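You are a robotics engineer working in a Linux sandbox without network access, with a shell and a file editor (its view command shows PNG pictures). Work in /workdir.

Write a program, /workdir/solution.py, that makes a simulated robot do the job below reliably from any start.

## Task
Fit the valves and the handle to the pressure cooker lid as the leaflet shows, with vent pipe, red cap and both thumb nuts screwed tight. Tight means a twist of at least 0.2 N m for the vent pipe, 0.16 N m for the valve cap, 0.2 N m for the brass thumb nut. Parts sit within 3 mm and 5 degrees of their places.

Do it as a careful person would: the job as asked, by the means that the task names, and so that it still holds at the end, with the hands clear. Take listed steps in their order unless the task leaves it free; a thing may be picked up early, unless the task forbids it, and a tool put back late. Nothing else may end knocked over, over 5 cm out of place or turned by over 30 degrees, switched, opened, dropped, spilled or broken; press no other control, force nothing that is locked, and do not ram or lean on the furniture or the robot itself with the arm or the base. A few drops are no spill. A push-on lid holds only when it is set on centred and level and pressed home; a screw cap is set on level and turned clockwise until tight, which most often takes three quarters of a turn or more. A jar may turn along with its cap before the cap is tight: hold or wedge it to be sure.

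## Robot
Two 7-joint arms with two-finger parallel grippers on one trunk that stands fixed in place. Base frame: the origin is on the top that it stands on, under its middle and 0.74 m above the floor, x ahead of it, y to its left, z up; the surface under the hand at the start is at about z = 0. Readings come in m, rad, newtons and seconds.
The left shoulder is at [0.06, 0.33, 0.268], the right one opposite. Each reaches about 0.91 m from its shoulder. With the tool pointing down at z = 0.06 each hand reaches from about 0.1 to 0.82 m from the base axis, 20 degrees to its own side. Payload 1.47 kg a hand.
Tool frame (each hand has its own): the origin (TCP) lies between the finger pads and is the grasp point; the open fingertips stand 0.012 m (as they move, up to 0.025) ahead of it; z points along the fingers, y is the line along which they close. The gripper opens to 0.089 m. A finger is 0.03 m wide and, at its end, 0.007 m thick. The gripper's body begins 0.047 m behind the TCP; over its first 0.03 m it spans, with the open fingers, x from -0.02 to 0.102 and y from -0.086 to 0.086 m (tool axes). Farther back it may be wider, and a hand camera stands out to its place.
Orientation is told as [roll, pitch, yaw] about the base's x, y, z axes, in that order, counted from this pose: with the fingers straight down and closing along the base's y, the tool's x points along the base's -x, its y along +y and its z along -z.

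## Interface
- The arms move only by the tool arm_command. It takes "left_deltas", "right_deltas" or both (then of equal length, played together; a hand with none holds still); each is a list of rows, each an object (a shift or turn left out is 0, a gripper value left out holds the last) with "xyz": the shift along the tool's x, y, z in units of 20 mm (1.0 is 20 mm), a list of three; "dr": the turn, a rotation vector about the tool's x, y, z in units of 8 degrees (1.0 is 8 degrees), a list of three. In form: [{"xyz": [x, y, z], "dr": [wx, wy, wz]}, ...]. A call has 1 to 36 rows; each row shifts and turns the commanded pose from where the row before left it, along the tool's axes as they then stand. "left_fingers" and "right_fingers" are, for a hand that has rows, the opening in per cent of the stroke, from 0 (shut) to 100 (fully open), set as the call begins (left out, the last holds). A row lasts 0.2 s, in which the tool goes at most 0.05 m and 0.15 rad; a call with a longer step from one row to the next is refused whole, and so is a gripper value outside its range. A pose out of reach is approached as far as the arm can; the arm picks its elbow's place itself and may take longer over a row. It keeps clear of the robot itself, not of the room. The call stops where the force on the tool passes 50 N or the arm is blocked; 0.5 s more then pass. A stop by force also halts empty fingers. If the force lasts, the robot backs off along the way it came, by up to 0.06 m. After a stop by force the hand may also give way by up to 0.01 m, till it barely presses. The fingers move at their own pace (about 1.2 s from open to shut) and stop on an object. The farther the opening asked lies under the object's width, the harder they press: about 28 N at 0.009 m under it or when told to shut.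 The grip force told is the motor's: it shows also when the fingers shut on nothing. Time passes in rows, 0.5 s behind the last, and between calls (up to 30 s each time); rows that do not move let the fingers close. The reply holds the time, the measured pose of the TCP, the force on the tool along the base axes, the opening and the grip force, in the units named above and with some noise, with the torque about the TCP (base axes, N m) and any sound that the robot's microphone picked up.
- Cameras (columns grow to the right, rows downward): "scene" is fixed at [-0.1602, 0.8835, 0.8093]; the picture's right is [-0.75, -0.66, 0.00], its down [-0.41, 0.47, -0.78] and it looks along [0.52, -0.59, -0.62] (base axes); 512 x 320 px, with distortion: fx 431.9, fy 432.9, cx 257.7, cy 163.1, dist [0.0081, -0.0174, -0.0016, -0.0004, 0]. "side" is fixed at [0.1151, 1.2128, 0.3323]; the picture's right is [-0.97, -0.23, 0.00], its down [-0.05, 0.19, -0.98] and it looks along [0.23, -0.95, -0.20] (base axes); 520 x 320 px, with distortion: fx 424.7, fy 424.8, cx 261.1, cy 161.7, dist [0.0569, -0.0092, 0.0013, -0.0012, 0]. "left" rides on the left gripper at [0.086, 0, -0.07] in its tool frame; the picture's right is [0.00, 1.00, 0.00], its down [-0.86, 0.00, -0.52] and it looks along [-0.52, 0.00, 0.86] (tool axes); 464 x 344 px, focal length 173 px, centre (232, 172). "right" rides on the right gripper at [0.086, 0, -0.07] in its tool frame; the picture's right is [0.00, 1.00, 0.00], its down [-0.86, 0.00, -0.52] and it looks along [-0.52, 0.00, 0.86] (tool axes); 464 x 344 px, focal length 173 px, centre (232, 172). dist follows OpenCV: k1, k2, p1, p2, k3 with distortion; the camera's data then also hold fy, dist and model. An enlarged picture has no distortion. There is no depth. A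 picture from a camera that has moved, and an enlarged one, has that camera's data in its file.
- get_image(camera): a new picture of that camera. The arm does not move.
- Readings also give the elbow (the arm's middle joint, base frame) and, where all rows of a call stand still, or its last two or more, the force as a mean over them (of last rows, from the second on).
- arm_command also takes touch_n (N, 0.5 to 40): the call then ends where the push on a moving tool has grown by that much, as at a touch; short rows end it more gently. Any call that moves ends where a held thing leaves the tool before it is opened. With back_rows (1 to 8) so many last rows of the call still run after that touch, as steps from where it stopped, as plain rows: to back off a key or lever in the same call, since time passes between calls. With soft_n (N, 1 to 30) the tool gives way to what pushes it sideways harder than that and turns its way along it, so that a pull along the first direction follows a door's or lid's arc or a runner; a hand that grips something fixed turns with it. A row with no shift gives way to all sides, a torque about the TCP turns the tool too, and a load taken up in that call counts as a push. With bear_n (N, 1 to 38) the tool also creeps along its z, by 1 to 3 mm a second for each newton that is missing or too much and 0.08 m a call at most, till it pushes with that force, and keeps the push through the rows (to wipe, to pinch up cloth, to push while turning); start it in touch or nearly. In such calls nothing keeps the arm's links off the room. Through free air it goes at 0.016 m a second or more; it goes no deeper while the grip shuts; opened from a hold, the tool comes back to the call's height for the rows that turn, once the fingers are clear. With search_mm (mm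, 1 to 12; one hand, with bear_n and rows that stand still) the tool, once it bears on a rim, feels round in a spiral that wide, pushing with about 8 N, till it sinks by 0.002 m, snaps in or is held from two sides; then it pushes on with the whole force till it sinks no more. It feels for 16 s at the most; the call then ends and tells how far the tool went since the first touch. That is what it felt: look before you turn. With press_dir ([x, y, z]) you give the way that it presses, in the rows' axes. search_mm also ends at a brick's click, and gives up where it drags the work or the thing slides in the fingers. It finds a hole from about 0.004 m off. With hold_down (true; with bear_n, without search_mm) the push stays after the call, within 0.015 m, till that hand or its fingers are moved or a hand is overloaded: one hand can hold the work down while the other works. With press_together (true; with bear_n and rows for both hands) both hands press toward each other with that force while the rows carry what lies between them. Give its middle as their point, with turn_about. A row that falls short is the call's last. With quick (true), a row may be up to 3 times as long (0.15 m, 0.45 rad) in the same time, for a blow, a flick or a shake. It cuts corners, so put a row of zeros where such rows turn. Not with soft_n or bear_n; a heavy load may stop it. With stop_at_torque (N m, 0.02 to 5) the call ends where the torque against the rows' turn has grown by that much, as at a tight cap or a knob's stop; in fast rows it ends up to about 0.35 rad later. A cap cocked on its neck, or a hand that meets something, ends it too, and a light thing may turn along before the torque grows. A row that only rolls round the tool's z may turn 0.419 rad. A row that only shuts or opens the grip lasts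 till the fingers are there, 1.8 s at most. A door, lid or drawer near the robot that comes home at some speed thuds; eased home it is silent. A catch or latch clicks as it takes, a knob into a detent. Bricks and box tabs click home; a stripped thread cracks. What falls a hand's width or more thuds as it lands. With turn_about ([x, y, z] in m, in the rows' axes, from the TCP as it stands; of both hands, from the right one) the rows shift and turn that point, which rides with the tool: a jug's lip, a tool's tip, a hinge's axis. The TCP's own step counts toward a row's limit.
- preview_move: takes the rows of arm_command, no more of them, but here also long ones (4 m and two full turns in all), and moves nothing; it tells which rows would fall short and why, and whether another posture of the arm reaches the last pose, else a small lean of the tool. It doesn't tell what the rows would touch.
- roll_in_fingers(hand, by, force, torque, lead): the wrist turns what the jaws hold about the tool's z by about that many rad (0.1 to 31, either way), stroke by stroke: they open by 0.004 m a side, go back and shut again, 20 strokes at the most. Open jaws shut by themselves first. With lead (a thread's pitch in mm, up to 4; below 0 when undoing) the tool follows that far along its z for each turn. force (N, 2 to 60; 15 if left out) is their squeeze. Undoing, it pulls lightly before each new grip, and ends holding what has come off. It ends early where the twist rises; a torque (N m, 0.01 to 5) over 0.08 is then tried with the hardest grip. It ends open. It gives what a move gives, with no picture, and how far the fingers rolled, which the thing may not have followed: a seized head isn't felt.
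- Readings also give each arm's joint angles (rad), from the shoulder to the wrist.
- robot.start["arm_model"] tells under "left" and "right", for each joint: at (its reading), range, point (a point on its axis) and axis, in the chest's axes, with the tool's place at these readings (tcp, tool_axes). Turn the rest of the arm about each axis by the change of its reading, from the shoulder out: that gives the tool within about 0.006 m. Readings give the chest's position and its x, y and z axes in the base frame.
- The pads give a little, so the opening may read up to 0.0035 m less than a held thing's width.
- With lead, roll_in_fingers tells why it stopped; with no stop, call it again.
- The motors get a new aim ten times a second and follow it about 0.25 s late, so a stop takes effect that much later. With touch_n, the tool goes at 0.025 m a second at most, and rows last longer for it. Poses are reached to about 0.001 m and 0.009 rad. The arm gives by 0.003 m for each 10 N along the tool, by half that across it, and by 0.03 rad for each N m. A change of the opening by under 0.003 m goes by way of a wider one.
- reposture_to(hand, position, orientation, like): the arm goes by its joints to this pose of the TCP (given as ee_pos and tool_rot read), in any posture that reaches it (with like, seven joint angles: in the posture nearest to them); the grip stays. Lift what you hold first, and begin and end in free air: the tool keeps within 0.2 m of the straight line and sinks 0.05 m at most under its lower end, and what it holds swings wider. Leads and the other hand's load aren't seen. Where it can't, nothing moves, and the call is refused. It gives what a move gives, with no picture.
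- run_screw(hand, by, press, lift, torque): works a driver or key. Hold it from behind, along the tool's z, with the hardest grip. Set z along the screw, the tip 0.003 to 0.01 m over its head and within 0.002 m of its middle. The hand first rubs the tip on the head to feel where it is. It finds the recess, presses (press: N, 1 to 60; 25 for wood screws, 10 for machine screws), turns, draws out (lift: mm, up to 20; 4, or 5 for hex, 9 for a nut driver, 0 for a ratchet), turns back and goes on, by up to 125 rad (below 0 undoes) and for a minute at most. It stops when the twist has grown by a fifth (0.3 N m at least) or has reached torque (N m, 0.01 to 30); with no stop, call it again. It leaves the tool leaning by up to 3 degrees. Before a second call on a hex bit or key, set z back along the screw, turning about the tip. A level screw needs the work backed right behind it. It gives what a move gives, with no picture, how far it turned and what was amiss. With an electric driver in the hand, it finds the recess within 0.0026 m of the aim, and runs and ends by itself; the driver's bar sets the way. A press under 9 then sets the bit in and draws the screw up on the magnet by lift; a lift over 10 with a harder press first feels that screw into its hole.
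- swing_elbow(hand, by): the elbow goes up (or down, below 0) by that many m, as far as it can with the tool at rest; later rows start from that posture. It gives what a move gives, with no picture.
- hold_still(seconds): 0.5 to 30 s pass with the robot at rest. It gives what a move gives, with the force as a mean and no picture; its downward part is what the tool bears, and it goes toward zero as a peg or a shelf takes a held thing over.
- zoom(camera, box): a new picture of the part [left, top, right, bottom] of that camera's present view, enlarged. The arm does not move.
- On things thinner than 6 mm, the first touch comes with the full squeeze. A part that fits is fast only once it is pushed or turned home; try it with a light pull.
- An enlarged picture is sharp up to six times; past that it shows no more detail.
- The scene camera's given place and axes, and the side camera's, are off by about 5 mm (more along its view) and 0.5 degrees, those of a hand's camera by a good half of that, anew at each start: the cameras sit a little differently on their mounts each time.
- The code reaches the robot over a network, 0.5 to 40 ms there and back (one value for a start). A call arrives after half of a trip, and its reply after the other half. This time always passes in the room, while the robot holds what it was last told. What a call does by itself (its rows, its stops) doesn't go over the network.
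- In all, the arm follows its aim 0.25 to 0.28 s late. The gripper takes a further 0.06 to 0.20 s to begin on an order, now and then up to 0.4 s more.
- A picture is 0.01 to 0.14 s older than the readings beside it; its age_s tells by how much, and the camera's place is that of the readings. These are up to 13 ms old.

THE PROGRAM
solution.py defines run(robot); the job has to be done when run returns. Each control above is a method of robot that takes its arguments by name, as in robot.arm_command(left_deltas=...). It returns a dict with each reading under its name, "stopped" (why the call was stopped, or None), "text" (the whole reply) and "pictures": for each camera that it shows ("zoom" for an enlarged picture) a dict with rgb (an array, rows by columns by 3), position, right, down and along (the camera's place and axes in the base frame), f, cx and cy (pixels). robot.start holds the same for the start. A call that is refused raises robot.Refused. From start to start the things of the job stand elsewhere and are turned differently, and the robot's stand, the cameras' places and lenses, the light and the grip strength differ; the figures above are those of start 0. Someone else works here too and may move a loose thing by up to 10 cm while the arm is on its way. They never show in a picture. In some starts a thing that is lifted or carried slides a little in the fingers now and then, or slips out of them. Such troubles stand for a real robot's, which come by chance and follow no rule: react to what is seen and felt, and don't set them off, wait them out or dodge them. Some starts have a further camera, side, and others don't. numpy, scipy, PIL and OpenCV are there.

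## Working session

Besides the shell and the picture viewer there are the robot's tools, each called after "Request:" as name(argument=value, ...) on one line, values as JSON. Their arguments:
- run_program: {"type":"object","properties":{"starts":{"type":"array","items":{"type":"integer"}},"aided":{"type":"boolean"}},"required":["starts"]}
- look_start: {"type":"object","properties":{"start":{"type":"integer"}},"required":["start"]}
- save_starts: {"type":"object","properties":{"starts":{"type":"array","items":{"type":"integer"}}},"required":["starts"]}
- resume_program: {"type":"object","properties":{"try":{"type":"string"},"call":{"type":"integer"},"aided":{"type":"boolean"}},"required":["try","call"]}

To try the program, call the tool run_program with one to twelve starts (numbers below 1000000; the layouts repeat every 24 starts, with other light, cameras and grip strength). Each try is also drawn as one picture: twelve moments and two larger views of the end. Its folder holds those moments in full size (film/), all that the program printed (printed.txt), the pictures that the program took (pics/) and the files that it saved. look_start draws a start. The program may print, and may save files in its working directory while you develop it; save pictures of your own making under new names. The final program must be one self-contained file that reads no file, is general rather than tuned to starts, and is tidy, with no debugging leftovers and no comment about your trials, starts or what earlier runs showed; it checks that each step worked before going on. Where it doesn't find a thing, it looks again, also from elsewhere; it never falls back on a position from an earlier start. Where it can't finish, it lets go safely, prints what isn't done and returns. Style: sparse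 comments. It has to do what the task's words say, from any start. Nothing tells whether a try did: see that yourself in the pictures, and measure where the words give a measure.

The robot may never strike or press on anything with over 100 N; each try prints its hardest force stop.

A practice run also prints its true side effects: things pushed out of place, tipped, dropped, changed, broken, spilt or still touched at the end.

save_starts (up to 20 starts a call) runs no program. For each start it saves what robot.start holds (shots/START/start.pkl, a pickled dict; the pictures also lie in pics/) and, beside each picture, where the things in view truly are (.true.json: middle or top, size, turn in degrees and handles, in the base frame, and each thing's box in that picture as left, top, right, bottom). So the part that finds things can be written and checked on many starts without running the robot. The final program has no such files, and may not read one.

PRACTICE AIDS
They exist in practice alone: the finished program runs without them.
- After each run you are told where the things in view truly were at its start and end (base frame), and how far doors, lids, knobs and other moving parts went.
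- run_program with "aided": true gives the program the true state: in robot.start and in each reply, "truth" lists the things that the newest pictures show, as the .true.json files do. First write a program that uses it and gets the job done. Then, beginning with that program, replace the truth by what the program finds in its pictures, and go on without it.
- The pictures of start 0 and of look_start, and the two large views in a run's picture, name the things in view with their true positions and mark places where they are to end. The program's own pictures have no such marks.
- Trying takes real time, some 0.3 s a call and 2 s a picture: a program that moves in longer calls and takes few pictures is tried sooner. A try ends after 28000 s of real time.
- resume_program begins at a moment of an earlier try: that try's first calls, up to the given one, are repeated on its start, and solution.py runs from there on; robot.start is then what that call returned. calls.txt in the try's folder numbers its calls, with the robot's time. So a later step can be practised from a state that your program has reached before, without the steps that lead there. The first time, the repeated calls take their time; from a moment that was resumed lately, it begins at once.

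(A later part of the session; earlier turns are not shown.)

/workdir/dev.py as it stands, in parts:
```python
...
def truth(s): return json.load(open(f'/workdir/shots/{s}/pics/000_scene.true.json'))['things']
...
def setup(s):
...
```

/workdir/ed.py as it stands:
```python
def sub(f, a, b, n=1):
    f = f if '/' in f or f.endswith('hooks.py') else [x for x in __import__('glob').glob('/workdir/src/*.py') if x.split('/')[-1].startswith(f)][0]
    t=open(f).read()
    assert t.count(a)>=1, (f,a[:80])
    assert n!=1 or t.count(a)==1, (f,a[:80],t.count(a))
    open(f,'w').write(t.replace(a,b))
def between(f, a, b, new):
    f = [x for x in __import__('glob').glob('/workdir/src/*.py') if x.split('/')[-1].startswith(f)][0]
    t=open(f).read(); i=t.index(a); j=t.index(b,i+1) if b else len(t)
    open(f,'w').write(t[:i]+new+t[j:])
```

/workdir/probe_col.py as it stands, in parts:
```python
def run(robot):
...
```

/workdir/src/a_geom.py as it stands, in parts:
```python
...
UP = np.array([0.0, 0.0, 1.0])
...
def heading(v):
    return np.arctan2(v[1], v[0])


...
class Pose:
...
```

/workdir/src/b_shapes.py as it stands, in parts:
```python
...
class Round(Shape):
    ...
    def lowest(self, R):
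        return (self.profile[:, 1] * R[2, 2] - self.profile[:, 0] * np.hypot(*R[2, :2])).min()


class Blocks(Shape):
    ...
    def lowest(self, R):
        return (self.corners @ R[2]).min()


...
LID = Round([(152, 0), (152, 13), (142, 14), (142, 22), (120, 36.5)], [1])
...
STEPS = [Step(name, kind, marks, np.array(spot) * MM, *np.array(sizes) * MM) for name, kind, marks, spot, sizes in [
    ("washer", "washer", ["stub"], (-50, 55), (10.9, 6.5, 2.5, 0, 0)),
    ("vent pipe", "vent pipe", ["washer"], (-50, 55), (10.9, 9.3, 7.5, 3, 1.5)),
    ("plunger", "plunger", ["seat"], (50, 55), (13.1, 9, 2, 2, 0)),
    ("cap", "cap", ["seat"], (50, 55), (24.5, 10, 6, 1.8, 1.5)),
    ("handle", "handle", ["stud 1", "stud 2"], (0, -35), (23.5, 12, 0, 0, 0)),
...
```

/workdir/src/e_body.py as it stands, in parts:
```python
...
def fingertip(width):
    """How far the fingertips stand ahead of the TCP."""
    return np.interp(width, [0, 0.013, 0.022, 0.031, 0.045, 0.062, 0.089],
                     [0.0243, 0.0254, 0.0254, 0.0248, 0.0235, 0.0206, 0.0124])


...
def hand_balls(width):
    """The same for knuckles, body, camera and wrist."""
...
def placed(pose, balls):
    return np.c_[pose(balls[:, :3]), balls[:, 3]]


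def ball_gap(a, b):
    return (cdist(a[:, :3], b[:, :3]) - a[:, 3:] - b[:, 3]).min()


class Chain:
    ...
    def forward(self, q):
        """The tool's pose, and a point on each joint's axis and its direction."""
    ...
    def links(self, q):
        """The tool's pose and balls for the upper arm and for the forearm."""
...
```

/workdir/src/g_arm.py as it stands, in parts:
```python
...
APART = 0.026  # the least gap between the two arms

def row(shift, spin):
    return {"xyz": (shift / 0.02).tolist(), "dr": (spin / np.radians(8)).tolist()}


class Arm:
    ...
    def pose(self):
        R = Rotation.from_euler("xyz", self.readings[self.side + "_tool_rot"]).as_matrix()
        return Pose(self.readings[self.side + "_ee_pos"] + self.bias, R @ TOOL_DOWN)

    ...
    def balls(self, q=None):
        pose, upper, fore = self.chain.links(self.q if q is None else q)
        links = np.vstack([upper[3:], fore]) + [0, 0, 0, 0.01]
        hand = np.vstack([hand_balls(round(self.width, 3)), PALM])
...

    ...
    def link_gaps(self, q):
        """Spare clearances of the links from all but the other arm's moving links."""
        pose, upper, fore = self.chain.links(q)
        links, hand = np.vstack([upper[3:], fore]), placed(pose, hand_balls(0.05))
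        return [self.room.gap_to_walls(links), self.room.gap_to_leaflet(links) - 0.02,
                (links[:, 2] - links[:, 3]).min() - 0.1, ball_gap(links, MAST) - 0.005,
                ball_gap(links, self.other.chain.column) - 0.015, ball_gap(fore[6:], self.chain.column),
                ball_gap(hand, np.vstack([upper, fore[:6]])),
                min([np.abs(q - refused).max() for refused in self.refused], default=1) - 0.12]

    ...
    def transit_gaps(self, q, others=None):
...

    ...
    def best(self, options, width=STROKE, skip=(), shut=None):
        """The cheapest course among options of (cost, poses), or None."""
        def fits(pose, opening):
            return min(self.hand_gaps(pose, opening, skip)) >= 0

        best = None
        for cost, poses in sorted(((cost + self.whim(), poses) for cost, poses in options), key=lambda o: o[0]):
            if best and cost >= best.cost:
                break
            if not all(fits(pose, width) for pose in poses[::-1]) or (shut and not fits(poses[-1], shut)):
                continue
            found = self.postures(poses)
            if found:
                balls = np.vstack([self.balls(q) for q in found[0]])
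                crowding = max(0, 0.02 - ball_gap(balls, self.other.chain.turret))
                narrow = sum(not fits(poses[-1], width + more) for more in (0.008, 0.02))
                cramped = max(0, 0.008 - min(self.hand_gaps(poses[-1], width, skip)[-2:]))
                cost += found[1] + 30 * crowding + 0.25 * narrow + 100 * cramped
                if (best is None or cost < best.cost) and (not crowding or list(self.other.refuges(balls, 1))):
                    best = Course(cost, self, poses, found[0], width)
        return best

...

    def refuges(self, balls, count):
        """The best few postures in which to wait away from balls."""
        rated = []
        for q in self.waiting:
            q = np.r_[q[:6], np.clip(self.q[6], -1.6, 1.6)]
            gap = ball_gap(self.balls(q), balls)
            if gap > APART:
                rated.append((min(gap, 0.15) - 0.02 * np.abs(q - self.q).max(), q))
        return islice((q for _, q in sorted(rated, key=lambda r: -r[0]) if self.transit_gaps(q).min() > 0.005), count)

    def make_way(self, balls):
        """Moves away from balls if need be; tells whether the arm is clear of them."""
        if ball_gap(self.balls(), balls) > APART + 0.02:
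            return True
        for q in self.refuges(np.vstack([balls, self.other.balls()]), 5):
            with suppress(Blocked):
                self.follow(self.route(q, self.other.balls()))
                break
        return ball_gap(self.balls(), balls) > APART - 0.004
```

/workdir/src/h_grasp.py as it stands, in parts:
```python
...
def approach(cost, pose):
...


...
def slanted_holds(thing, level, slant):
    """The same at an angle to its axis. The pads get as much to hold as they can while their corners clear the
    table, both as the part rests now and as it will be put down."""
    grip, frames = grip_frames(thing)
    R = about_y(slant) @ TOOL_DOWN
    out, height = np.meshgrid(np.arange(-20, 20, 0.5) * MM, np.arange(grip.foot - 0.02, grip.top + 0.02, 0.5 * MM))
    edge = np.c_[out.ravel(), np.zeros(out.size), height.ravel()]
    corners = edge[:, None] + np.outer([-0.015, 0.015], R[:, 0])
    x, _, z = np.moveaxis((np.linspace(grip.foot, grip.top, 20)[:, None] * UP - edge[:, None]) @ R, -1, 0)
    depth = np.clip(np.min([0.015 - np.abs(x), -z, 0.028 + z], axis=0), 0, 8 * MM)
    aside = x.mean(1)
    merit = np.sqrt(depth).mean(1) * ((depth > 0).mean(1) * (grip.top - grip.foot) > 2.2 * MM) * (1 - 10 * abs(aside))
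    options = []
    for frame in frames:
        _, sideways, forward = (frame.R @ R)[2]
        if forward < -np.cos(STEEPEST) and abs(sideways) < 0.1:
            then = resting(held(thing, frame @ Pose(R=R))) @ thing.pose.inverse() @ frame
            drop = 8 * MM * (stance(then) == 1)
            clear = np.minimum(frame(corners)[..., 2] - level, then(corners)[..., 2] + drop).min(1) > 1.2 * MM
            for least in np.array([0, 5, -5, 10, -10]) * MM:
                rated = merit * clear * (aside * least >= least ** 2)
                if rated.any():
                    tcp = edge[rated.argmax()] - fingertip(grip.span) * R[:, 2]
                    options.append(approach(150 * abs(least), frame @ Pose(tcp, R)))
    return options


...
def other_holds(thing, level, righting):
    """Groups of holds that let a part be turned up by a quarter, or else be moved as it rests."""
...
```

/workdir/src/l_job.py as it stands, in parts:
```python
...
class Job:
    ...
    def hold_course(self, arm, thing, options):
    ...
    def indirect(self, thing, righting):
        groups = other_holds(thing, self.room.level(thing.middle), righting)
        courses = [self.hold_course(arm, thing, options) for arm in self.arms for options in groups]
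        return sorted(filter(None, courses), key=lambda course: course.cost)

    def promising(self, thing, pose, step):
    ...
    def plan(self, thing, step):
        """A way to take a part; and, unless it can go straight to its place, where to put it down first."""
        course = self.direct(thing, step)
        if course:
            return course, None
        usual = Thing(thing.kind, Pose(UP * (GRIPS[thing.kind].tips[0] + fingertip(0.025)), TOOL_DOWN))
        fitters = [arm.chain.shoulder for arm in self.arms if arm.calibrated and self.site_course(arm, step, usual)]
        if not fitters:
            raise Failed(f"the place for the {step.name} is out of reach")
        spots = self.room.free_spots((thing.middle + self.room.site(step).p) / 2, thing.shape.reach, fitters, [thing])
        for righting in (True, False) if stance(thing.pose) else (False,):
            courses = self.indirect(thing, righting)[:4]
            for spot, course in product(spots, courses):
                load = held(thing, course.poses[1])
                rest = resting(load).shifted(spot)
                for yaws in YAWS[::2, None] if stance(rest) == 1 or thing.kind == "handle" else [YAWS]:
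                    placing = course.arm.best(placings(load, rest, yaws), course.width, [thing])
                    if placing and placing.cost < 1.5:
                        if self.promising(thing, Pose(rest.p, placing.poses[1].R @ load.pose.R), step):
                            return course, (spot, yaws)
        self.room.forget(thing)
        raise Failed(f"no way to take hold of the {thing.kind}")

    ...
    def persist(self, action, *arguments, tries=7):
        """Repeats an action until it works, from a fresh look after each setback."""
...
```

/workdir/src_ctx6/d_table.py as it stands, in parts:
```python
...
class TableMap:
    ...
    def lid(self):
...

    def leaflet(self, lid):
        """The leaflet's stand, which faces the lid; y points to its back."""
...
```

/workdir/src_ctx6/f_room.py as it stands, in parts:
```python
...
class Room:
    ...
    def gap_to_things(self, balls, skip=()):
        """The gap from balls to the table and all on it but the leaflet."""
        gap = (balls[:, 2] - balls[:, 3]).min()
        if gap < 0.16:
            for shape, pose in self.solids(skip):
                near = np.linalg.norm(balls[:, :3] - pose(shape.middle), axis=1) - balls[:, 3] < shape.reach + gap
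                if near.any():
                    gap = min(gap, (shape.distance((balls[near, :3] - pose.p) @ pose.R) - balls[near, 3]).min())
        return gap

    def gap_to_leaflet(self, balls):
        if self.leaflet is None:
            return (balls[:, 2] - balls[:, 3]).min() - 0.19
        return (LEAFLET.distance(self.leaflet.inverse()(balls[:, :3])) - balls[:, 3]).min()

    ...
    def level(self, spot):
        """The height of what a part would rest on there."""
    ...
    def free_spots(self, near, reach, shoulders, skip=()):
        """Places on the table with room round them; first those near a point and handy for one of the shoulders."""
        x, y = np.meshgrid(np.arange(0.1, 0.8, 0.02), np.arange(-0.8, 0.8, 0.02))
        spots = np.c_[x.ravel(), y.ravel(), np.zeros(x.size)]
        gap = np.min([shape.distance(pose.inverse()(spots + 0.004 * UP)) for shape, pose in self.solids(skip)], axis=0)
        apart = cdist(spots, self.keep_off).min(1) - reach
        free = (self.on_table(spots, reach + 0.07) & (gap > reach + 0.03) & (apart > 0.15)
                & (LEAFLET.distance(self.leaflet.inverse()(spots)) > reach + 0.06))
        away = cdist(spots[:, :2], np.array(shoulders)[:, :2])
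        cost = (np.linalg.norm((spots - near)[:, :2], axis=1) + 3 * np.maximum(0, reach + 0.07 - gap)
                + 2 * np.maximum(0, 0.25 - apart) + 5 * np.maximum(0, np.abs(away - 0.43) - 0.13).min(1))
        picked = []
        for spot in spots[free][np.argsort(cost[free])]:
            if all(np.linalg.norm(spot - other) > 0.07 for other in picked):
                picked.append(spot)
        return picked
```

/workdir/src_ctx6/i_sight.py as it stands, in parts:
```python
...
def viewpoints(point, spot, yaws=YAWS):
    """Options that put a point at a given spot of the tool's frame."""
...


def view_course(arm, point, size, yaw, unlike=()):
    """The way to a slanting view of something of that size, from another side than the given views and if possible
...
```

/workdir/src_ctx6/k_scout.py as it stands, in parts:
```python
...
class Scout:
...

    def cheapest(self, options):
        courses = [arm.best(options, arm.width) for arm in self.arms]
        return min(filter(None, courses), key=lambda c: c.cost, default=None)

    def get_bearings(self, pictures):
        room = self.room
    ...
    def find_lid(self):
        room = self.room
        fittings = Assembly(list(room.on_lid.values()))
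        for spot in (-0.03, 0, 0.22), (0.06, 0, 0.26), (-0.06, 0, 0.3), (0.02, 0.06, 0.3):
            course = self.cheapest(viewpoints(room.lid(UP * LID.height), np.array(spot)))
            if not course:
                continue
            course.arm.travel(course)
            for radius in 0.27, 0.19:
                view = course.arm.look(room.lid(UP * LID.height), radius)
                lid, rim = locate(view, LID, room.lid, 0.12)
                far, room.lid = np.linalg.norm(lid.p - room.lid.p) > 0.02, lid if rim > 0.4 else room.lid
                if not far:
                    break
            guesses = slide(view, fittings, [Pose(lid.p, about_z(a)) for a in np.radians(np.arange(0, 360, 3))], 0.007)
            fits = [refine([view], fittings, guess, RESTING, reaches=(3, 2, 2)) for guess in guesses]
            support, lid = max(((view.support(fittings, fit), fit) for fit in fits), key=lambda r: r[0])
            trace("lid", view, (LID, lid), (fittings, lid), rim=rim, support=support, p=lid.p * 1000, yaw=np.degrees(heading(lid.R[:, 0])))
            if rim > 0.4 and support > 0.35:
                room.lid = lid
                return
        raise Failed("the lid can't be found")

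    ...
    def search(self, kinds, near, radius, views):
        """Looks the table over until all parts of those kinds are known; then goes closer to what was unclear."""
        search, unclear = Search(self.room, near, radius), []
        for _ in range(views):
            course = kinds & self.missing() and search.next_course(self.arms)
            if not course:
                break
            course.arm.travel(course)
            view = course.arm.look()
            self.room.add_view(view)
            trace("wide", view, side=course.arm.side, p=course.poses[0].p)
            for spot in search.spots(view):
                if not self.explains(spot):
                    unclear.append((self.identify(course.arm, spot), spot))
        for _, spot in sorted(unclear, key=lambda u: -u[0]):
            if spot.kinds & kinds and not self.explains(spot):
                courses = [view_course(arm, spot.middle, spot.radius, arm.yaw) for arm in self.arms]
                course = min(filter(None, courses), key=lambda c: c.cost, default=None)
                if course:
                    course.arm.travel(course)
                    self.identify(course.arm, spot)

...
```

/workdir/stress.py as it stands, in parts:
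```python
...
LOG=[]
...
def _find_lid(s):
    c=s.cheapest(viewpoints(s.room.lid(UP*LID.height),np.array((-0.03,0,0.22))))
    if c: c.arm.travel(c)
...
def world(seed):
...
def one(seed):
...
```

```bash
cd /workdir; cat > /tmp/e1.py <<'E'
from ed import *
sub('h', '''                if rated.any():
                    tcp = edge[rated.argmax()] - fingertip(grip.span) * R[:, 2]
                    options.append(approach(150 * abs(least), frame @ Pose(tcp, R)))
''','''                tool = Pose(edge[rated.argmax()] - fingertip(grip.span) * R[:, 2], R)
                if rated.any() and lowest(placed(then @ tool, hand_balls(0.04))) > 0.005:
                    options.append(approach(150 * abs(least), frame @ tool))
''')
sub('e','''def ball_gap(a, b):''','''def lowest(balls):
    return (balls[:, 2] - balls[:, 3]).min()


def ball_gap(a, b):''')
sub('f','gap = (balls[:, 2] - balls[:, 3]).min()','gap = lowest(balls)')
sub('f','return (balls[:, 2] - balls[:, 3]).min() - 0.19','return lowest(balls) - 0.19')
sub('g','(links[:, 2] - links[:, 3]).min() - 0.1','lowest(links) - 0.1')
sub('f','cdist(spots, self.keep_off).min(1) - reach','cdist(spots, self.keep_off).min(1) - min(reach, 0.045)')
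sub('l','''        groups = other_holds(thing, self.room.level(thing.middle), righting)
        courses = [self.hold_course(arm, thing, options) for arm in self.arms for options in groups]
        return sorted(filter(None, courses), key=lambda course: course.cost)
''','''        """Each arm's best few holds in which to turn a part up, or else to move it."""
        groups, best = other_holds(thing, self.room.level(thing.middle), righting), []
        for arm in self.arms:
            best += by_cost(self.hold_course(arm, thing, options) for options in groups)[:3]
        return by_cost(best)
''')
sub('l','self.indirect(thing, righting)[:4]','self.indirect(thing, righting)')
sub('g','''def row(shift, spin):''','''def by_cost(courses):
    return sorted(filter(None, courses), key=lambda course: course.cost)


def row(shift, spin):''')
E
PYTHONPATH=. python3 /tmp/e1.py; grep -n "key=lambda c: c.cost" src/*.py; python3 -c "
from dev import *
print([t['name'] for t in truth(22)])"; (OMP_NUM_THREADS=1 OPENBLAS_NUM_THREADS=1 nohup python3 stress.py s 1 23 26 37 5 7 13 0 15 19 17 6 8 16 3 10 11 18 > st2.txt 2>&1 &); cat src/i_sight.py src/j_find.py
```

```text
src/i_sight.py:26:    course, views = min(filter(None, courses), key=lambda c: c.cost, default=None), []
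src/k_scout.py:20:        return min(filter(None, courses), key=lambda c: c.cost, default=None)
src/k_scout.py:152:                course = min(filter(None, courses), key=lambda c: c.cost, default=None)
['cooker lid', 'fibre washer', 'valve plunger', 'lid handle', 'vent pipe', 'valve cap', 'brass thumb nut', 'brass thumb nut', 'leaflet', 'valve parts board']


# ---------------------------------------------------------------- measuring with a hand's camera

def viewpoints(point, spot, yaws=YAWS):
    """Options that put a point at a given spot of the tool's frame."""
    return [(0, [Pose(point - R @ spot, R)]) for R in (tool_pose(point, yaw).R for yaw in yaws)]


def view_course(arm, point, size, yaw, unlike=()):
    """The way to a slanting view of something of that size, from another side than the given views and if possible
    with the hand at that yaw."""
    spots = np.array([(0.06, 0.07, 0.08), (0.06, -0.07, 0.08), (0, 0, 0.09), (0.06, 0.09, 0.14), (0.06, -0.09, 0.14),
                      (-0.02, 0, 0.15), (-0.06, 0, 0.2)]) + [0, 0, 0.6 * size]
    options = []
    for (rank, spot), by in product(enumerate(spots), np.radians(np.arange(-165, 181, 15))):
        [(_, [pose])] = viewpoints(point, spot, [yaw + by])
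        if all(angle_between(pose(HAND_CAMERA.p) - point, view.pose.p - point) > 0.55 for view in unlike):
            options.append((0.3 * rank + 0.5 * abs(by), [pose]))
    return arm.best(options, arm.width)


def two_views(arms, point, size, yaw):
    """Close pictures of something from two sides, as far as one of the arms can get there."""
    courses = [view_course(arm, point, size, yaw) for arm in arms]
    course, views = min(filter(None, courses), key=lambda c: c.cost, default=None), []
    while course:
        course.arm.travel(course)
        views.append(course.arm.look(point, size + 0.02))
        course = len(views) < 2 and view_course(course.arm, point, size, course.arm.yaw, views)
    return views


def calibration_courses(arm, shape, pose):
    top = pose(UP * shape.height)
    outward = heading(top - arm.chain.shoulder) + np.pi
    courses = []
    for side, spots in [(-1, [(0, 0.08, 0.08), (0, 0, 0.16)]), (0, [(0.08, 0, 0.1), (0, 0, 0.06)]),
                        (1, [(0, 0, 0.06), (0, -0.08, 0.08)])]:
        for spot in spots:
            options = [(abs(d) + 5 * more, viewpoints(top, np.array(spot) + UP * more, [outward + 2 * side + d])[0][1])
                       for d in (0, -0.3, 0.3, -0.6, 0.6) for more in (0, 0.04, 0.08)]
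            course = arm.best([(cost, [poses[0].shifted(-0.025 * UP), poses[0]]) for cost, poses in options])
            if course:
                courses.append(course._replace(poses=course.poses[1:], postures=course.postures[1:]))
    yaws = np.array([heading(course.poses[0].R[:, 0]) for course in courses])
    return courses if len(courses) >= 5 and abs(np.exp(1j * yaws).mean()) < 0.6 else None


def calibrate(arm, courses, shape, pose, height):
    """Finds how the camera sits on the hand from views of one upright thing; returns that thing's pose."""
    shots = []

    def solution(x):
        return Pose(x[:3], turn(x[3:6])), pose.shifted([*x[6:], 0])

    def errors(x):
        mount, mark = solution(x)
        seen = np.array([(told @ mount).inverse()(mark(UP * height)) for told, _ in shots])
        misses = seen[:, :2] / seen[:, 2:] - [ray for _, ray in shots]
        return np.r_[misses.ravel() / 0.0006, x[:3] / (6 * MM), x[3:6] / 0.012]

    for course in courses:
        arm.travel(course)
        view = arm.look(pose(shape.middle), 0.02 + shape.reach)
        seen, support = locate(view, shape, pose, 0.018)
        seen = refine([view], shape, seen, RESTING + [0, 0, 3 * MM, 0, 0, 0], reaches=(3, 2, 2))
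        trace("cal", view, (shape, seen), support=support, d=(seen.p - pose.p) * 1000)
        if support > 0.45:
            ray = view.pose.inverse()(seen(UP * height))
            shots.append((view.told, ray[:2] / ray[2]))
    if len(shots) < 5:
        raise Failed("the mark for the camera is not where it was")
    fit = least_squares(errors, np.zeros(8), x_scale=0.001)
    trace("calibrated", x=fit.x * 1000, miss=fit.fun[:-6])
    if np.abs(fit.fun[:-6]).max() > 4:
        raise Failed("the views of the mark for the camera disagree")
    arm.mount, mark = solution(fit.x)
    arm.calibrated = True
    return mark


def look_at_load(arm):
    load = arm.load
    if load.kind != "handle":
        return [arm.look(arm.pose(load.middle), load.shape.reach + 0.008)]
    hole = max(load.pose(HANDLE_HOLES), key=lambda p: p[0])
    return [arm.look(), arm.look(arm.pose(hole), 0.03)]


def measure_load(arm, views, slack, axes):
    """How the load sits in the fingers, if it can only have moved in the given ways; and how well that fits."""
    load, view = arm.load, views[0]
    for each in views:
        each.blind = np.zeros_like(each.blind)
    seen = refine(views, load.shape, view.tool @ load.pose, np.array(slack), axes, (16, 12, 8, 5, 3, 2, 2))
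    trace("load", views[-1], (load.shape, seen), support=view.support(load.shape, seen), free=str(np.flatnonzero(slack)), d=((view.tool.inverse() @ seen)(load.shape.middle) - load.middle) * 1000, tilt=np.degrees(turn_of(view.tool.R.T @ seen.R @ load.pose.R.T)))
    return view.tool.inverse() @ seen, view.support(load.shape, seen)


def follow_load(arm, views):
    """Brings the load's pose up to date; tells whether it is still held well enough to be fitted."""
    load, axes = arm.load, views[0].tool.R
    shifted, support = measure_load(arm, views, [3 * MM, 1 * MM, 0, 0, 0, 0], axes)
    turned, better = measure_load(arm, views, [4 * MM, 0.5 * MM, 4 * MM, 0, 0.2, 0], axes)
    shift, tilt = np.linalg.norm(shifted.p - load.pose.p), angle_between(turned.axis, load.pose.axis)
    if shift < 0.8 * MM and support > 0.8 * better:
        return support > 0.3
    trace("SLID", shift=shift * 1000, tilt=np.degrees(tilt))
    load.pose = turned
    return better > 0.3 and shift < 4 * MM and tilt < np.radians(6)


# ---------------------------------------------------------------- finding loose things

# colour, the parts that have it, the gap within one spot, and the least and greatest radius of a spot
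LOOKS = [("red", {"washer", "cap"}, 0.008, 0, 0.05), ("brass", {"nut", "plunger"}, 0.008, 0, 0.05),
         ("plain", {"handle"}, 0.04, 0.035, 0.2), ("plain", {"vent pipe", "weight"}, 0.008, 0, 0.05)]
COLOUR = {kind: colour for colour, kinds, *_ in LOOKS for kind in kinds}
Spot = namedtuple("Spot", "kinds middle radius")


def grown(mask, radius):
    return cv2.distanceTransform((mask == 0).astype(np.uint8), cv2.DIST_L2, 3) <= radius


def opened(mask, radius):
    return grown(~grown(mask == 0, radius), radius)


def colours(view, room):
    """Masks of the pixels of each colour, and of the lid."""
    c, lid = chroma(view.rgb), view.silhouette(LID.pieces, room.lid)
    scale = view.f[0] / max(view.pose.p[2], 0.05)
    inner = ~grown(~lid, 0.006 * scale)
    red, yellow = np.moveaxis(c - np.where(inner[..., None], view.grey + 0.1, view.wood), -1, 0)
    plain = c[..., 0] < 0.55 * view.wood[0] + 0.45 * view.grey[0]
    light = view.smooth[..., 1]
    step = max(1, int(0.004 * scale))
    around = cv2.medianBlur(np.clip(light[::step, ::step] * 45, 0, 255).astype(np.uint8), 15) / 45
    shade = cv2.resize(around, tuple(view.size)) - light
    gleam = (view.rgb[..., :2].min(2) > 240) & ~lid
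    masks = {"red": (red > 0.25) & (yellow < 0.12), "brass": (yellow > 0.36) | gleam}
    dark = (shade > 0.45) | (light < np.percentile(light[inner], 70) - 0.9 if inner.any() else False)
    masks["plain"] = np.where(grown(lid, 0.003 * scale), dark & inner & (red < 0.1) & (yellow < 0.2),
                              plain | (shade > 0.6) & (red < 0) & (yellow < 0.1))
    return masks, lid


class Search:
    """Which parts of the table have been looked over, and what stood out there."""
    CELL = 0.0025

    def __init__(self, room, near, radius):
        self.room = room
        x, y = np.meshgrid(np.arange(-0.35, 1.05, self.CELL), np.arange(-1.1, 1.1, self.CELL), indexing="ij")
        self.points = np.dstack([x, y, np.full_like(x, 0.012)])
        self.points[room.from_lid(self.points) < 0.135, 2] += LID.height
        self.seen = np.zeros(x.shape)
        self.coarse = self.points[::8, ::8].reshape(-1, 3)
        away = np.linalg.norm((self.coarse - near)[:, :2], axis=1)
        self.weight = (0.05 + (away < radius) + np.exp(-away / radius)) * room.on_table(self.coarse)
        self.weight *= LEAFLET.distance(room.leaflet.inverse()(self.coarse)) > 0

    def prospect(self, camera, balls):
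        """How much a camera would add to what has been seen of each place."""
        x, y, z = camera.inverse()(self.coarse).T
        ray = self.coarse - camera.p
        distance = np.linalg.norm(ray, axis=1)
        gain = self.weight * np.maximum(0, np.clip(0.45 / distance, 0, 1) ** 2 - 1.3 * self.seen[::8, ::8].ravel())
        gain *= (np.abs(x) < 1.2 * z) & (y > -0.9 * z) & (y < 0.1 * z) & (ray[:, 2] < -0.55 * distance)
        some, centres = gain > 0, balls[:, :3] - camera.p
        along = np.clip(unit(ray[some]) @ centres.T, 0, distance[some, None])
        gain[some] *= ((centres ** 2).sum(1) - along ** 2 > (balls[:, 3] + 0.01) ** 2).all(1)
        return gain

    def next_course(self, arms):
        """The way to the most telling wide view, or None if little is left to see."""
        rated = []
        for arm in arms:
            balls = np.vstack([MAST[:16], arm.chain.column, arm.other.chain.column, arm.other.balls()[::2]])
            for azimuth in np.radians(np.arange(-120, 121, 20) + 20 * arm.whim()):
                for radius in 0.22, 0.34, 0.46, 0.58:
                    spot = arm.chain.shoulder * [1, 1, 0] + about_z(azimuth) @ [radius, 0, 0.24]
                    for yaw in azimuth + np.radians([60, 100, 140, 180, 220, 260, 300]):
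                        pose = tool_pose(spot, yaw)
                        gain = self.prospect(pose @ HAND_CAMERA, balls)
                        rated.append((gain.sum() / (2 + np.linalg.norm(arm.pose.p - spot)), arm, pose, gain))
        for merit, arm, pose, gain in sorted(rated, key=lambda r: -r[0]):
            course = merit > 0.1 and arm.best([(0, [pose])], arm.width)
            if course:
                self.weight[gain > 0] *= 0.4
                return course
        return None

    def spots(self, view):
        room, cells = self.room, 1 / self.CELL
        ray = self.points - view.pose.p
        distance = np.linalg.norm(ray, axis=2)
        uv = view.pixel(self.points)
        shown = view.shows(uv, 2) & (ray[..., 2] < -0.5 * distance) & (view.depth(self.points) > 0.4 * distance)
        masks, lid = colours(view, room)
        known = view.silhouette(LEAFLET.pieces, room.leaflet)
        for shape, pose in room.on_lid.values():
            known |= view.silhouette(shape.pieces, room.lid @ pose)

        def mapped(mask):
            return (view.sample(mask.astype(np.uint8), uv) > 0) & shown

        lid, known = mapped(lid), grown(mapped(known), 0.006 * cells)
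        masks = {colour: mapped(mask) for colour, mask in masks.items()}
        bulky = opened(masks["plain"] | ~shown | lid, 0.026 * cells) & ~lid
        slope = np.hypot(cv2.Sobel(view.smooth, -1, 1, 0), cv2.Sobel(view.smooth, -1, 0, 1)).max(2) / 8
        edges = mapped(slope > 0.13)
        masks["plain"] &= grown(edges, 0.01 * cells)
        masks["plain"] |= grown(edges & ~known, 0.004 * cells) & (room.from_lid(self.points) < 0.11)
        wood = shown & ~lid & ~np.any(list(masks.values()), axis=0)
        free = shown & ~grown(bulky, 0.004 * cells) & ~known & room.on_table(self.points, -0.01)
        self.seen = np.maximum(self.seen, ~grown(~free, 0.008 * cells) * np.clip(0.45 / distance, 0, 1) ** 2)
        found = []
        for colour, kinds, gap, least, most in LOOKS:
            mask = opened(masks[colour] & free, 1.5) if colour == "plain" else masks[colour] & free
            count, labels = cv2.connectedComponents(grown(mask, gap / 2 * cells).astype(np.uint8))
            for k in range(1, count):
                points = self.points[mask & (labels == k)]
                ring = grown(labels == k, 0.008 * cells) & (labels != k)
                middle = (points.min(0) + points.max(0)) / 2
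                radius = np.linalg.norm(points - middle, axis=1).max()
                if len(points) >= 5 and least < radius < most and (wood | lid)[ring].mean() > 0.45:
                    found.append(Spot(kinds, middle, radius))
        return found


def rests(kind):
    """Ways in which a part may lie about."""
    if kind == "handle":
        return [about_z(a) @ turn([roll, 0, 0]) for a in np.radians(np.arange(0, 180, 5))
                for roll in np.radians([0, 90, -90, 180])]
    tilts = {"washer": [30], "nut": [30, 90]}.get(kind, [25, 90])
    turns = [about_z(a) @ about_y(np.radians(tilt)) for tilt in tilts for a in YAWS[::1 if tilt == 90 else 3]]
    return [np.eye(3)] + [about_y(np.pi)] * (kind not in ("washer", "vent pipe")) + turns


def rating(view, masks, kind, pose):
    """Counts the edges that the picture bears out, and the part's colour within them but not round them, except for
    steel on the steel lid."""
    shape, mask = SHAPES[kind], masks[COLOUR[kind]]
    inside = view.silhouette(shape.pieces, pose)
    scale = view.f[0] / view.depth(pose(shape.middle))
    ring = grown(inside, 1.5 + 4 * MM * scale) & ~grown(inside, 1.5 + 1 * MM * scale) & (view.blind == 0)
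    inside &= view.blind == 0
    if kind in ("vent pipe", "weight") and pose(shape.middle)[2] > LID.height:
        return view.support(shape, pose) + 0.25
    if not ring.any() or not inside.any() or mask[inside].mean() < 0.2:
        return 0.0
    return view.support(shape, pose) + 0.5 * min(mask[inside].mean(), 0.6) - 0.5 * mask[ring].mean()


def lowered(view, shape, pose, level):
    """The pose that looks the same from the camera and rests at that height."""
    middle = pose(shape.middle)
    return pose.shifted(view.on_level(view.pixel(middle), middle[2] - pose.p[2] + level - shape.lowest(pose.R)) - middle)


def squared(kind, pose):
    """The nearest pose that stands or lies true, if there is one close by."""
    shape, R = SHAPES[kind], pose.R
    if kind == "washer" and R[2, 2] < 0:
        R = R @ about_y(np.pi)
    flat = R[:, 1] if kind == "handle" else unit(np.cross(R[:, 2], np.cross(UP, R[:, 2])))
    for direction in R[:, 2], -R[:, 2], flat, -flat:
        if angle_between(direction, UP) < np.radians(8) and direction.any():
            R = aligning(direction, UP) @ R
            break
    return Pose(pose(shape.middle) - R @ shape.middle, R)


def candidates(view, kind, near, within, level):
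    shape = SHAPES[kind]
    guesses = [lowered(view, shape, Pose(near - R @ shape.middle, R), level) for R in rests(kind)]
    found = slide(view, shape, guesses, within, 3)
    for way in 1, -1:
        plumb = [guess for guess in guesses if way * guess.axis[2] > 0.999]
        found += slide(view, shape, plumb, within, 1) if plumb else []
    return [squared(kind, refine([view], shape, guess, LOOSE, reaches=(5, 3, 2, 2))) for guess in found]


def recognise(views, room, kinds, near, within):
    """The part that best explains one or two pictures round a point, and its rating."""
    masks, rated = [colours(view, room)[0] for view in views], []
    for kind, view in product(kinds, views):
        shape = SHAPES[kind]
        for level in room.levels(near, kind):
            for pose in candidates(view, kind, near, within, level):
                rest = lowered(view, shape, pose, level)
                if len(views) > 1:
                    pose = squared(kind, triangulate(views, shape, rest, 0.012))
                    aloft = pose.p[2] + shape.lowest(pose.R) - room.level(pose(shape.middle))
                    rest = pose if aloft > 4 * MM else pose.shifted(-aloft * UP)
                    pose = pose if aloft > -4 * MM else rest
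                merit = np.mean([rating(v, mask, kind, pose) for v, mask in zip(views, masks)])
                boss_up = kind == "nut" and pose.axis[2] < -0.99  # an upright nut's outline would fit that as well
                rated.append((merit + 0.06 * (pose.axis[2] > 0.999) + 0.18 * boss_up, Thing(kind, rest)))
    return max(rated, key=lambda r: r[0])


def board_under(view, washer):
    """The parts board, if the washer lies on its rib."""
    top = view.on_level(view.pixel(washer.middle), WASHER_ON_BOARD[2] + washer.shape.middle[2]) - washer.shape.middle
    guesses = [Pose(top - R @ WASHER_ON_BOARD, R) for R in map(about_z, np.radians(np.arange(0, 360, 4)))]
    fits = [refine([view], BOARD, guess, RESTING) for guess in slide(view, BOARD, guesses, 0.012)]
    return max(((view.support(BOARD, fit), Thing("board", fit)) for fit in fits), key=lambda r: r[0])
```

```bash
cd /workdir; cat > /tmp/e1.py <<'E'
from ed import *
sub('g','''def row(shift, spin):''','''def cheapest(courses):
    return next(iter(by_cost(courses)), None)


def row(shift, spin):''')
sub('i','''    courses = [view_course(arm, point, size, yaw) for arm in arms]
    course, views = min(filter(None, courses), key=lambda c: c.cost, default=None), []
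''','''    course, views = cheapest(view_course(arm, point, size, yaw) for arm in arms), []
''')
sub('k_s','''    def cheapest(self, options):
        courses = [arm.best(options, arm.width) for arm in self.arms]
        return min(filter(None, courses), key=lambda c: c.cost, default=None)

''','')
sub('k_s','''            course = self.cheapest(viewpoints(room.lid(UP * LID.height), np.array(spot)))
''','''            options = viewpoints(room.lid(UP * LID.height), np.array(spot))
            course = cheapest(arm.best(options, arm.width) for arm in self.arms)
''')
sub('k_s','''                courses = [view_course(arm, spot.middle, spot.radius, arm.yaw) for arm in self.arms]
                course = min(filter(None, courses), key=lambda c: c.cost, default=None)
''','''                course = cheapest(view_course(arm, spot.middle, spot.radius, arm.yaw) for arm in self.arms)
''')
E
sleep 420; cat st2.txt; PYTHONPATH=. python3 /tmp/e1.py; sed -i 's/c=s.cheapest(viewpoints(s.room.lid(UP\*LID.height),np.array((-0.03,0,0.22))))/c=cheapest(a.best(viewpoints(s.room.lid(UP*LID.height),np.array((-0.03,0,0.22))),a.width) for a in s.arms)/' stress.py; cat src/b_shapes.py | sed -n 95,182p
```

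```text
1 ok n=76 57s 
23 ok n=95 396s HANDLE; blocked; the left arm can't make way; FIRST ; via; blocked; the right arm can't make way; via
26 ok n=91 70s FIRST ; via; SECOND; via
37 ok n=97 79s PLUNGE; via; SECOND; via; blocked; the left arm can't make way; via
5 ok n=107 108s VENT P; via; CAP; via; SECOND; via
7 ok n=83 76s HANDLE; blocked; the left arm can't make way; FIRST ; via
13 ok n=78 55s 
0 ok n=78 76s FIRST ; via
                for si, sj in (0, 0), (0, 1), (1, 0), (1, 1):
                    a, b = low.copy(), high.copy()
                    a[i] = b[i] = (low, high)[si][i]
                    a[j] = b[j] = (low, high)[sj][j]
                    a[k], b[k] = a[k] + rounding, b[k] - rounding
                    outline = ((eye[i] > a[i]) == si) != ((eye[j] > a[j]) == sj)
                    if outline and b[k] - a[k] > 5 * MM:
                        P, T = line(a, b, self.reach / 35)
                        alone = (gap_of(np.maximum(self.low - P[:, None], P[:, None] - self.high)) < 1e-4).sum(1) < 2
                        out.append((P[alone], T[alone]))
        return out

    def lowest(self, R):
        return (self.corners @ R[2]).min()


class Easel(Shape):
    """A sheet that leans back on its stand."""

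    def __init__(self, half_width, half_depth, top):
        self.sheet = np.array([[-half_width, -half_depth, 0], [half_width, -half_depth, 0],
                               [half_width, *top], [-half_width, *top]]) * MM
        self.pieces = [np.vstack([self.sheet, self.sheet[:2] * [1, -1, 1]])]
        self.middle = self.sheet.mean(0)
        self.reach = np.linalg.norm(self.sheet[0] - self.middle)
        self.normal = unit(np.cross(self.sheet[1] - self.sheet[0], self.sheet[3] - self.sheet[0]))

    def distance(self, P):
        return np.max([np.abs(P[..., 0]) - self.sheet[1, 0], (P - self.middle) @ self.normal,
                       P[..., 1] + self.sheet[0, 1], P[..., 2] - self.sheet[2, 2]], axis=0)

    def edges(self, eye):
        return [line(a, b, 6 * MM) for a, b in zip(self.sheet, np.roll(self.sheet, 1, 0))]


class Assembly(Shape):
    """Shapes at their poses; only those in drawn count for the edges."""

    def __init__(self, members, drawn=None):
        self.members, self.drawn = members, drawn or members
        self.middle = np.mean([pose(shape.middle) for shape, pose in self.drawn], axis=0)
        self.reach = max(np.linalg.norm(pose(shape.middle) - self.middle) + shape.reach for shape, pose in members)

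    def inside(self, P):
        return np.any([shape.inside(pose.inverse()(P)) for shape, pose in self.members], axis=0)

    def edges(self, eye):
        return [(pose(P), T @ pose.R.T) for shape, pose in self.drawn for P, T in shape.edges(pose.inverse()(eye))]


SHAPES = {
    "washer": Round([(12.9, 0), (12.9, 0.6), (12.9, 3.8)], [1, 2], [(5.3, 3.8), (5.3, 0)]),
    "vent pipe": Round([(13.3, 0), (13.3, 14), (3.55, 14.6), (3.55, 35.2), (1.8, 39.3)], [0, 1, 2, 4], [(5, 0)]),
    "plunger": Round([(3.9, 0), (3.9, 11.4), (6.4, 11.4), (6.4, 21.2), (5.2, 22.9)], [0, 2, 3, 4]),
    "cap": Round([(13.7, 0), (13.7, 26.2), (13.2, 29.4), (5, 31)], [0, 1, 2], [(8.5, 0)]),
    "handle": Blocks([(41, 104, -15, 15, 0, 6, 7), (-104, -41, -15, 15, 0, 6, 7),
                      (41, 50, -11, 11, 6, 39, 2), (-50, -41, -11, 11, 6, 39, 2),
                      (-50, 50, -11.2, 11.2, 39, 49.2, 4)],
                     [(4, z, x, 0) for x in (-85.5, 85.5) for z in (0, 6)]),
    "nut": Round([(7.2, 0), (7.2, 3.6), (12.6, 3.6), (12.6, 14.9)], [0, 1, 2, 3], [(3.8, 14.9), (3.8, 0)]),
    "weight": Round([(15.9, 0), (15.9, 19), (15.7, 21.4), (7.3, 21.4), (10.7, 34), (8.9, 37.3)],
                    [0, 2, 3, 4, 5], [(4, 0)]),
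}
LID = Round([(152, 0), (152, 13), (142, 14), (142, 22), (120, 36.5)], [1])
STUB = Round([(4.85, 0), (4.85, 0.8), (4.85, 8.2), (3.9, 8.2), (3.9, 10.9)], [1, 2, 4])
SEAT = Round([(8, 0), (8, 0.4), (7.8, 13.1)], [1, 2], [(4.5, 13.1)])
STUD = Round([(3, 0), (3, 22), (2, 23.5)], [2])
ON_LID = {name: (shape, Pose([x * MM, y * MM, LID.height])) for name, shape, x, y in [
    ("stub", STUB, -50, 55), ("seat", SEAT, 50, 55), ("stud 1", STUD, -85.5, -35), ("stud 2", STUD, 85.5, -35)]}
BOARD = Blocks([(-75, 75, -55, 55, 0, 8, 1), (-49.5, -40.5, 6, 50, 8, 16, 1), (37, 53, 20, 36, 8, 20, 8)])
LEAFLET = Easel(210, 97, (50, 265))
HANDLE_HOLES = np.array([[-85.5, 0, 0], [85.5, 0, 0]]) * MM
WASHER_ON_BOARD = np.array([-45, 28, 16]) * MM


# marks: what is looked at to aim. Heights of the part's foot above the lid: where it meets its fitting, where it has
# entered, where it sits before any screwing, and where it ends.
Step = namedtuple("Step", "name kind marks spot meets enters sits rise pitch")
STEPS = [Step(name, kind, marks, np.array(spot) * MM, *np.array(sizes) * MM) for name, kind, marks, spot, sizes in [
    ("washer", "washer", ["stub"], (-50, 55), (10.9, 6.5, 2.5, 0, 0)),
    ("vent pipe", "vent pipe", ["washer"], (-50, 55), (10.9, 9.3, 7.5, 3, 1.5)),
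    ("plunger", "plunger", ["seat"], (50, 55), (13.1, 9, 2, 2, 0)),
    ("cap", "cap", ["seat"], (50, 55), (24.5, 10, 6, 1.8, 1.5)),
    ("handle", "handle", ["stud 1", "stud 2"], (0, -35), (23.5, 12, 0, 0, 0)),
    ("first thumb nut", "nut", ["stud 1"], (-85.5, -35), (23.5, 18, 13, 7.2, 1)),
    ("second thumb nut", "nut", ["stud 2"], (85.5, -35), (23.5, 18, 13, 7.2, 1)),
    ("weight", "weight", ["vent pipe"], (-50, 55), (42.3, 34, 25.3, 25.3, 0))]]
TIGHT = 0.2  # N m
```

```bash
cd /workdir; cat > t15.py <<'E'
import sys
src=open('/workdir/stress.py').read().split("if __name__")[0]; exec(src)
job,bot=world(int(sys.argv[1])); room=job.room
_mw=Arm.make_way
def mw(s,balls):
    t0=time.time(); r=_mw(s,balls)
    if not r or time.time()-t0>4:
        print(s.side,'make_way',r,f'{time.time()-t0:.0f}s','at',s.pose.p,s.q,'other',s.other.pose.p,s.other.q,'gap',round(ball_gap(s.balls(),balls),3),'refuges',len(list(s.refuges(np.vstack([balls,s.other.balls()]),5))),len(list(s.refuges(balls,5))),'n',len(balls),flush=True)
    return r
Arm.make_way=mw
_tr=Arm.travel
def tr(s,c):
    try: _tr(s,c)
    except Blocked: print('TRAVEL FAILED',s.side,c.poses[-1].p,c.poses[-1].axis,'crowd',ball_gap(np.vstack([s.balls(q) for q in c.postures]),s.other.chain.turret),[f.name for f in traceback.extract_stack()][-5:]); raise
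Arm.travel=tr
for step in STEPS[:int(sys.argv[2])+1]:
    print(step.name,flush=True); job.persist(job.fit,step,tries=3)
E
export OMP_NUM_THREADS=1 OPENBLAS_NUM_THREADS=1; timeout 400 python3 t15.py 7 4; cat st2.txt | tail -n +9
```

```text
washer
vent pipe
plunger
cap
handle
left make_way False 1s at [0.424 0.12  0.36 ] [ 0.524 -0.193  0.     1.869  0.     1.465 -1.6  ] other [0.132 0.105 0.127] [ 1.407  0.046  0.     2.3   -0.     0.795  0.674] gap 0.021 refuges 0 0 n 2840
left make_way False 0s at [0.424 0.12  0.36 ] [ 0.524 -0.193  0.     1.869  0.     1.465 -1.6  ] other [ 0.34  -0.129  0.162] [ 0.623 -0.336  0.     2.582 -0.     0.895  1.513] gap 0.014 refuges 0 0 n 372
left make_way False 0s at [0.424 0.12  0.36 ] [ 0.524 -0.193  0.     1.869  0.     1.465 -1.6  ] other [ 0.34  -0.129  0.162] [ 0.623 -0.336  0.     2.582 -0.     0.895  1.513] gap 0.014 refuges 0 0 n 62
left make_way False 0s at [0.424 0.12  0.36 ] [ 0.524 -0.193  0.     1.869  0.     1.465 -1.6  ] other [ 0.35  -0.252  0.2  ] [ 0.262 -0.569  0.     2.641 -0.     1.07   1.513] gap 0.014 refuges 0 0 n 496
left make_way False 0s at [0.424 0.12  0.36 ] [ 0.524 -0.193  0.     1.869  0.     1.465 -1.6  ] other [ 0.35  -0.252  0.2  ] [ 0.262 -0.569  0.     2.641 -0.     1.07   1.513] gap 0.014 refuges 0 0 n 62
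TRAVEL FAILED right [ 0.357 -0.038  0.206] [ 0.  0. -1.] crowd 0.2560233517276408 ['fit', 'look_over', '_inspect', 'two_views', 'tr']
15 ok n=65 46s 
```

```bash
cd /workdir; cat > t16.py <<'E'
from dev import *
K='lwall lleaf llow lmast locol lcol self black fing hand leaf wall mast col fcol hcol tips tleaf other'.split()
for s in map(int,sys.argv[1:]):
    room,arms=setup(s); print(s,'walls',[(n.round(2)[:2],round(o,2)) for n,o in room.walls],'leaflet',room.leaflet.p)
    for a in arms:
        c=Counter(); okaz=Counter()
        for q in a.waiting:
            g=a.transit_gaps(np.r_[q[:6],-1.6]); c[K[g.argmin()] if g.min()<=0.005 else 'OK']+=1
            if g.min()>0.005: okaz[round(np.degrees(heading(a.chain.forward(q)[0].p-a.chain.shoulder)))]+=1
        print('  ',a.side,dict(c),dict(okaz))
E
python3 t16.py 7 23 13 19; cat st2.txt | tail -n +9
```

```text
7 walls [(array([0.71, 0.7 ]), np.float64(0.54)), (array([ 0.7 , -0.71]), np.float64(1.07)), (array([-0.7 ,  0.71]), np.float64(0.34))] leaflet [0.546 0.022 0.   ]
   left {'lwall': 23, 'OK': 5, 'tleaf': 2, 'wall': 60} {-60: 2, -45: 2, -30: 1}
   right {'OK': 90} {60: 6, 45: 6, 30: 6, 15: 6, 0: 6, -15: 6, -30: 6, -45: 6, -60: 6, -75: 6, -90: 6, -105: 6, -120: 6, -135: 6, -150: 6}
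23 walls [(array([0.71, 0.71]), np.float64(0.54)), (array([ 0.71, -0.71]), np.float64(1.13)), (array([-0.71,  0.71]), np.float64(0.34))] leaflet [ 0.621 -0.052  0.   ]
   left {'lwall': 23, 'OK': 5, 'tleaf': 1, 'wall': 61} {-60: 2, -45: 2, -30: 1}
   right {'OK': 90} {60: 6, 45: 6, 30: 6, 15: 6, 0: 6, -15: 6, -30: 6, -45: 6, -60: 6, -75: 6, -90: 6, -105: 6, -120: 6, -135: 6, -150: 6}
13 walls [(array([0.71, 0.71]), np.float64(0.58)), (array([ 0.71, -0.71]), np.float64(1.07)), (array([-0.71,  0.71]), np.float64(0.35))] leaflet [0.575 0.067 0.   ]
   left {'lwall': 24, 'OK': 10, 'tleaf': 1, 'wall': 55} {-60: 2, -45: 2, -30: 2, -15: 1, 45: 1, 60: 2}
   right {'OK': 90} {60: 6, 45: 6, 30: 6, 15: 6, 0: 6, -15: 6, -30: 6, -45: 6, -60: 6, -75: 6, -90: 6, -105: 6, -120: 6, -135: 6, -150: 6}
19 walls [(array([-0., -1.]), np.float64(0.48)), (array([0., 1.]), np.float64(0.96)), (array([ 1., -0.]), np.float64(0.74))] leaflet [ 0.631  0.231 -0.   ]
   left {'OK': 90} {-60: 6, -45: 6, -30: 6, -15: 6, 0: 6, 15: 6, 30: 6, 45: 6, 60: 6, 75: 6, 90: 6, 105: 6, 120: 6, 135: 6, 150: 6}
   right {'lwall': 18, 'OK': 18, 'wall': 54} {60: 2, 45: 2, 30: 2, 15: 4, 0: 6, -15: 2}
15 ok n=65 46s 
```

```bash
cd /workdir; cat > /tmp/e1.py <<'E'
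from ed import *
sub('g','''                if (best is None or cost < best.cost) and (not crowding or list(self.other.refuges(balls, 1))):
''','''                if (best is None or cost < best.cost) and self.other.can_avoid(balls):
''')
sub('g','''    def make_way(self, balls):''','''    def can_avoid(self, balls):
        return ball_gap(self.balls(), balls) > APART or any(
            ball_gap(self.balls(q), balls) > APART and self.transit_gaps(q).min() > 0.005 for q in self.waiting_postures())

    def make_way(self, balls):''')
sub('g','''        for q in self.waiting:
            q = np.r_[q[:6], np.clip(self.q[6], -1.6, 1.6)]
''','''        for q in self.waiting_postures():
''')
sub('g','''    def refuges(self, balls, count):''','''    def waiting_postures(self):
        return [np.r_[q[:6], np.clip(self.q[6], -1.6, 1.6)] for q in self.waiting]

    def refuges(self, balls, count):''')
E
PYTHONPATH=. python3 /tmp/e1.py; cat st2.txt | tail -n +9; cat > t17.py <<'E'
import sys,cProfile,pstats
src=open('/workdir/stress.py').read().split("if __name__")[0]; exec(src)
cProfile.run('print(one(int(sys.argv[1])))','/tmp/prof')
pstats.Stats('/tmp/prof').sort_stats('cumtime').print_stats(28)
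E
export OMP_NUM_THREADS=1 OPENBLAS_NUM_THREADS=1; timeout 560 python3 t17.py 23 | cut -c1-150 | grep -v '^$' | head -36;  cat st2.txt | tail -n +9
```

```text
15 ok n=65 46s 
19 ok n=94 121s VENT P; via; FIRST ; via
15 ok n=65 46s 
19 ok n=94 121s VENT P; via; FIRST ; via
17 ok n=105 126s PLUNGE; via; CAP; via
6 ok n=63 70s 
8 ok n=70 100s FIRST ; via
16 ok n=72 90s SECOND; via
3 ok n=68 84s SECOND; via
10 ok n=88 78s FIRST ; blocked
11 ok n=89 77s FIRST ; blocked
18 ok n=75 81s FIRST ; via
```

```bash
cd /workdir; cat > t17.py <<'E'
import sys,cProfile,pstats,signal
src=open('/workdir/stress.py').read().split("if __name__")[0]; exec(src)
def stop(*a): raise KeyboardInterrupt
signal.signal(signal.SIGALRM,stop); signal.alarm(int(sys.argv[2]))
_fit=Job.fit
def fit(s,step): print(step.name,round(time.time()-T0),LOG,flush=True); _fit(s,step)
Job.fit=fit; T0=time.time()
pr=cProfile.Profile(); pr.enable()
try: print(one(int(sys.argv[1])))
except KeyboardInterrupt: pass
pr.disable(); pstats.Stats(pr).sort_stats('cumtime').print_stats('src',24)
E
export OMP_NUM_THREADS=1 OPENBLAS_NUM_THREADS=1; python3 t17.py 23 300 | cut -c1-130 | grep -v '^$' | head -44
```

```text
washer 3 []
vent pipe 9 []
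plunger 14 []
cap 18 []
handle 24 []
first thumb nut 28 []
         84749941 function calls (84747791 primitive calls) in 300.000 seconds
   Ordered by: cumulative time
   List reduced from 534 to 185 due to restriction <'src'>
   List reduced from 185 to 24 due to restriction <24>
   ncalls  tottime  percall  cumtime  percall filename:lineno(function)
        6    0.000    0.000  297.391   49.565 /workdir/src/l_job.py:264(persist)
        6    0.000    0.000  297.390   49.565 /workdir/src/l_job.py:227(fit)
        6    0.001    0.000  288.769   48.128 /workdir/src/l_job.py:141(fetch)
       35    0.000    0.000  260.610    7.446 /workdir/src/g_arm.py:346(travel)
       36    0.002    0.000  260.282    7.230 /workdir/src/g_arm.py:337(advance)
       68    0.862    0.013  257.228    3.783 /workdir/src/g_arm.py:276(route)
       43    0.004    0.000  254.746    5.924 /workdir/src/g_arm.py:376(make_way)
    70535    1.470    0.000  230.498    0.003 /workdir/src/g_arm.py:222(transit_gaps)
    12037    0.256    0.000  200.615    0.017 /workdir/src/g_arm.py:281(clear)
    72804    0.640    0.000  198.486    0.003 /workdir/src/g_arm.py:283(<genexpr>)
        6    0.000    0.000  196.198   32.700 /workdir/src/l_job.py:108(take)
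        6    0.001    0.000  196.163   32.694 /workdir/src/l_job.py:77(grasp)
     8565    0.056    0.000  189.597    0.022 /workdir/src/g_arm.py:315(<genexpr>)
    70611    0.980    0.000  139.154    0.002 /workdir/src/g_arm.py:219(gaps)
        5    0.000    0.000   89.469   17.894 /workdir/src/g_arm.py:356(claim)
    80824    3.980    0.000   88.185    0.001 /workdir/src/g_arm.py:198(hand_gaps)
   146097   10.909    0.000   70.072    0.000 /workdir/src/e_body.py:114(links)
       11    0.001    0.000   67.917    6.174 /workdir/src/i_sight.py:23(two_views)
   338393   47.671    0.000   64.936    0.000 /workdir/src/e_body.py:78(forward)
    71933    1.903    0.000   62.903    0.001 /workdir/src/g_arm.py:209(link_gaps)
    74162    2.021    0.000   51.995    0.001 /workdir/src/g_arm.py:192(balls)
   234879   10.416    0.000   43.798    0.000 /workdir/src/f_room.py:63(gap_to_things)
   683678   12.735    0.000   36.084    0.000 /workdir/src/e_body.py:59(ball_gap)
   614983    3.193    0.000   34.535    0.000 /workdir/src/e_body.py:51(placed)
```

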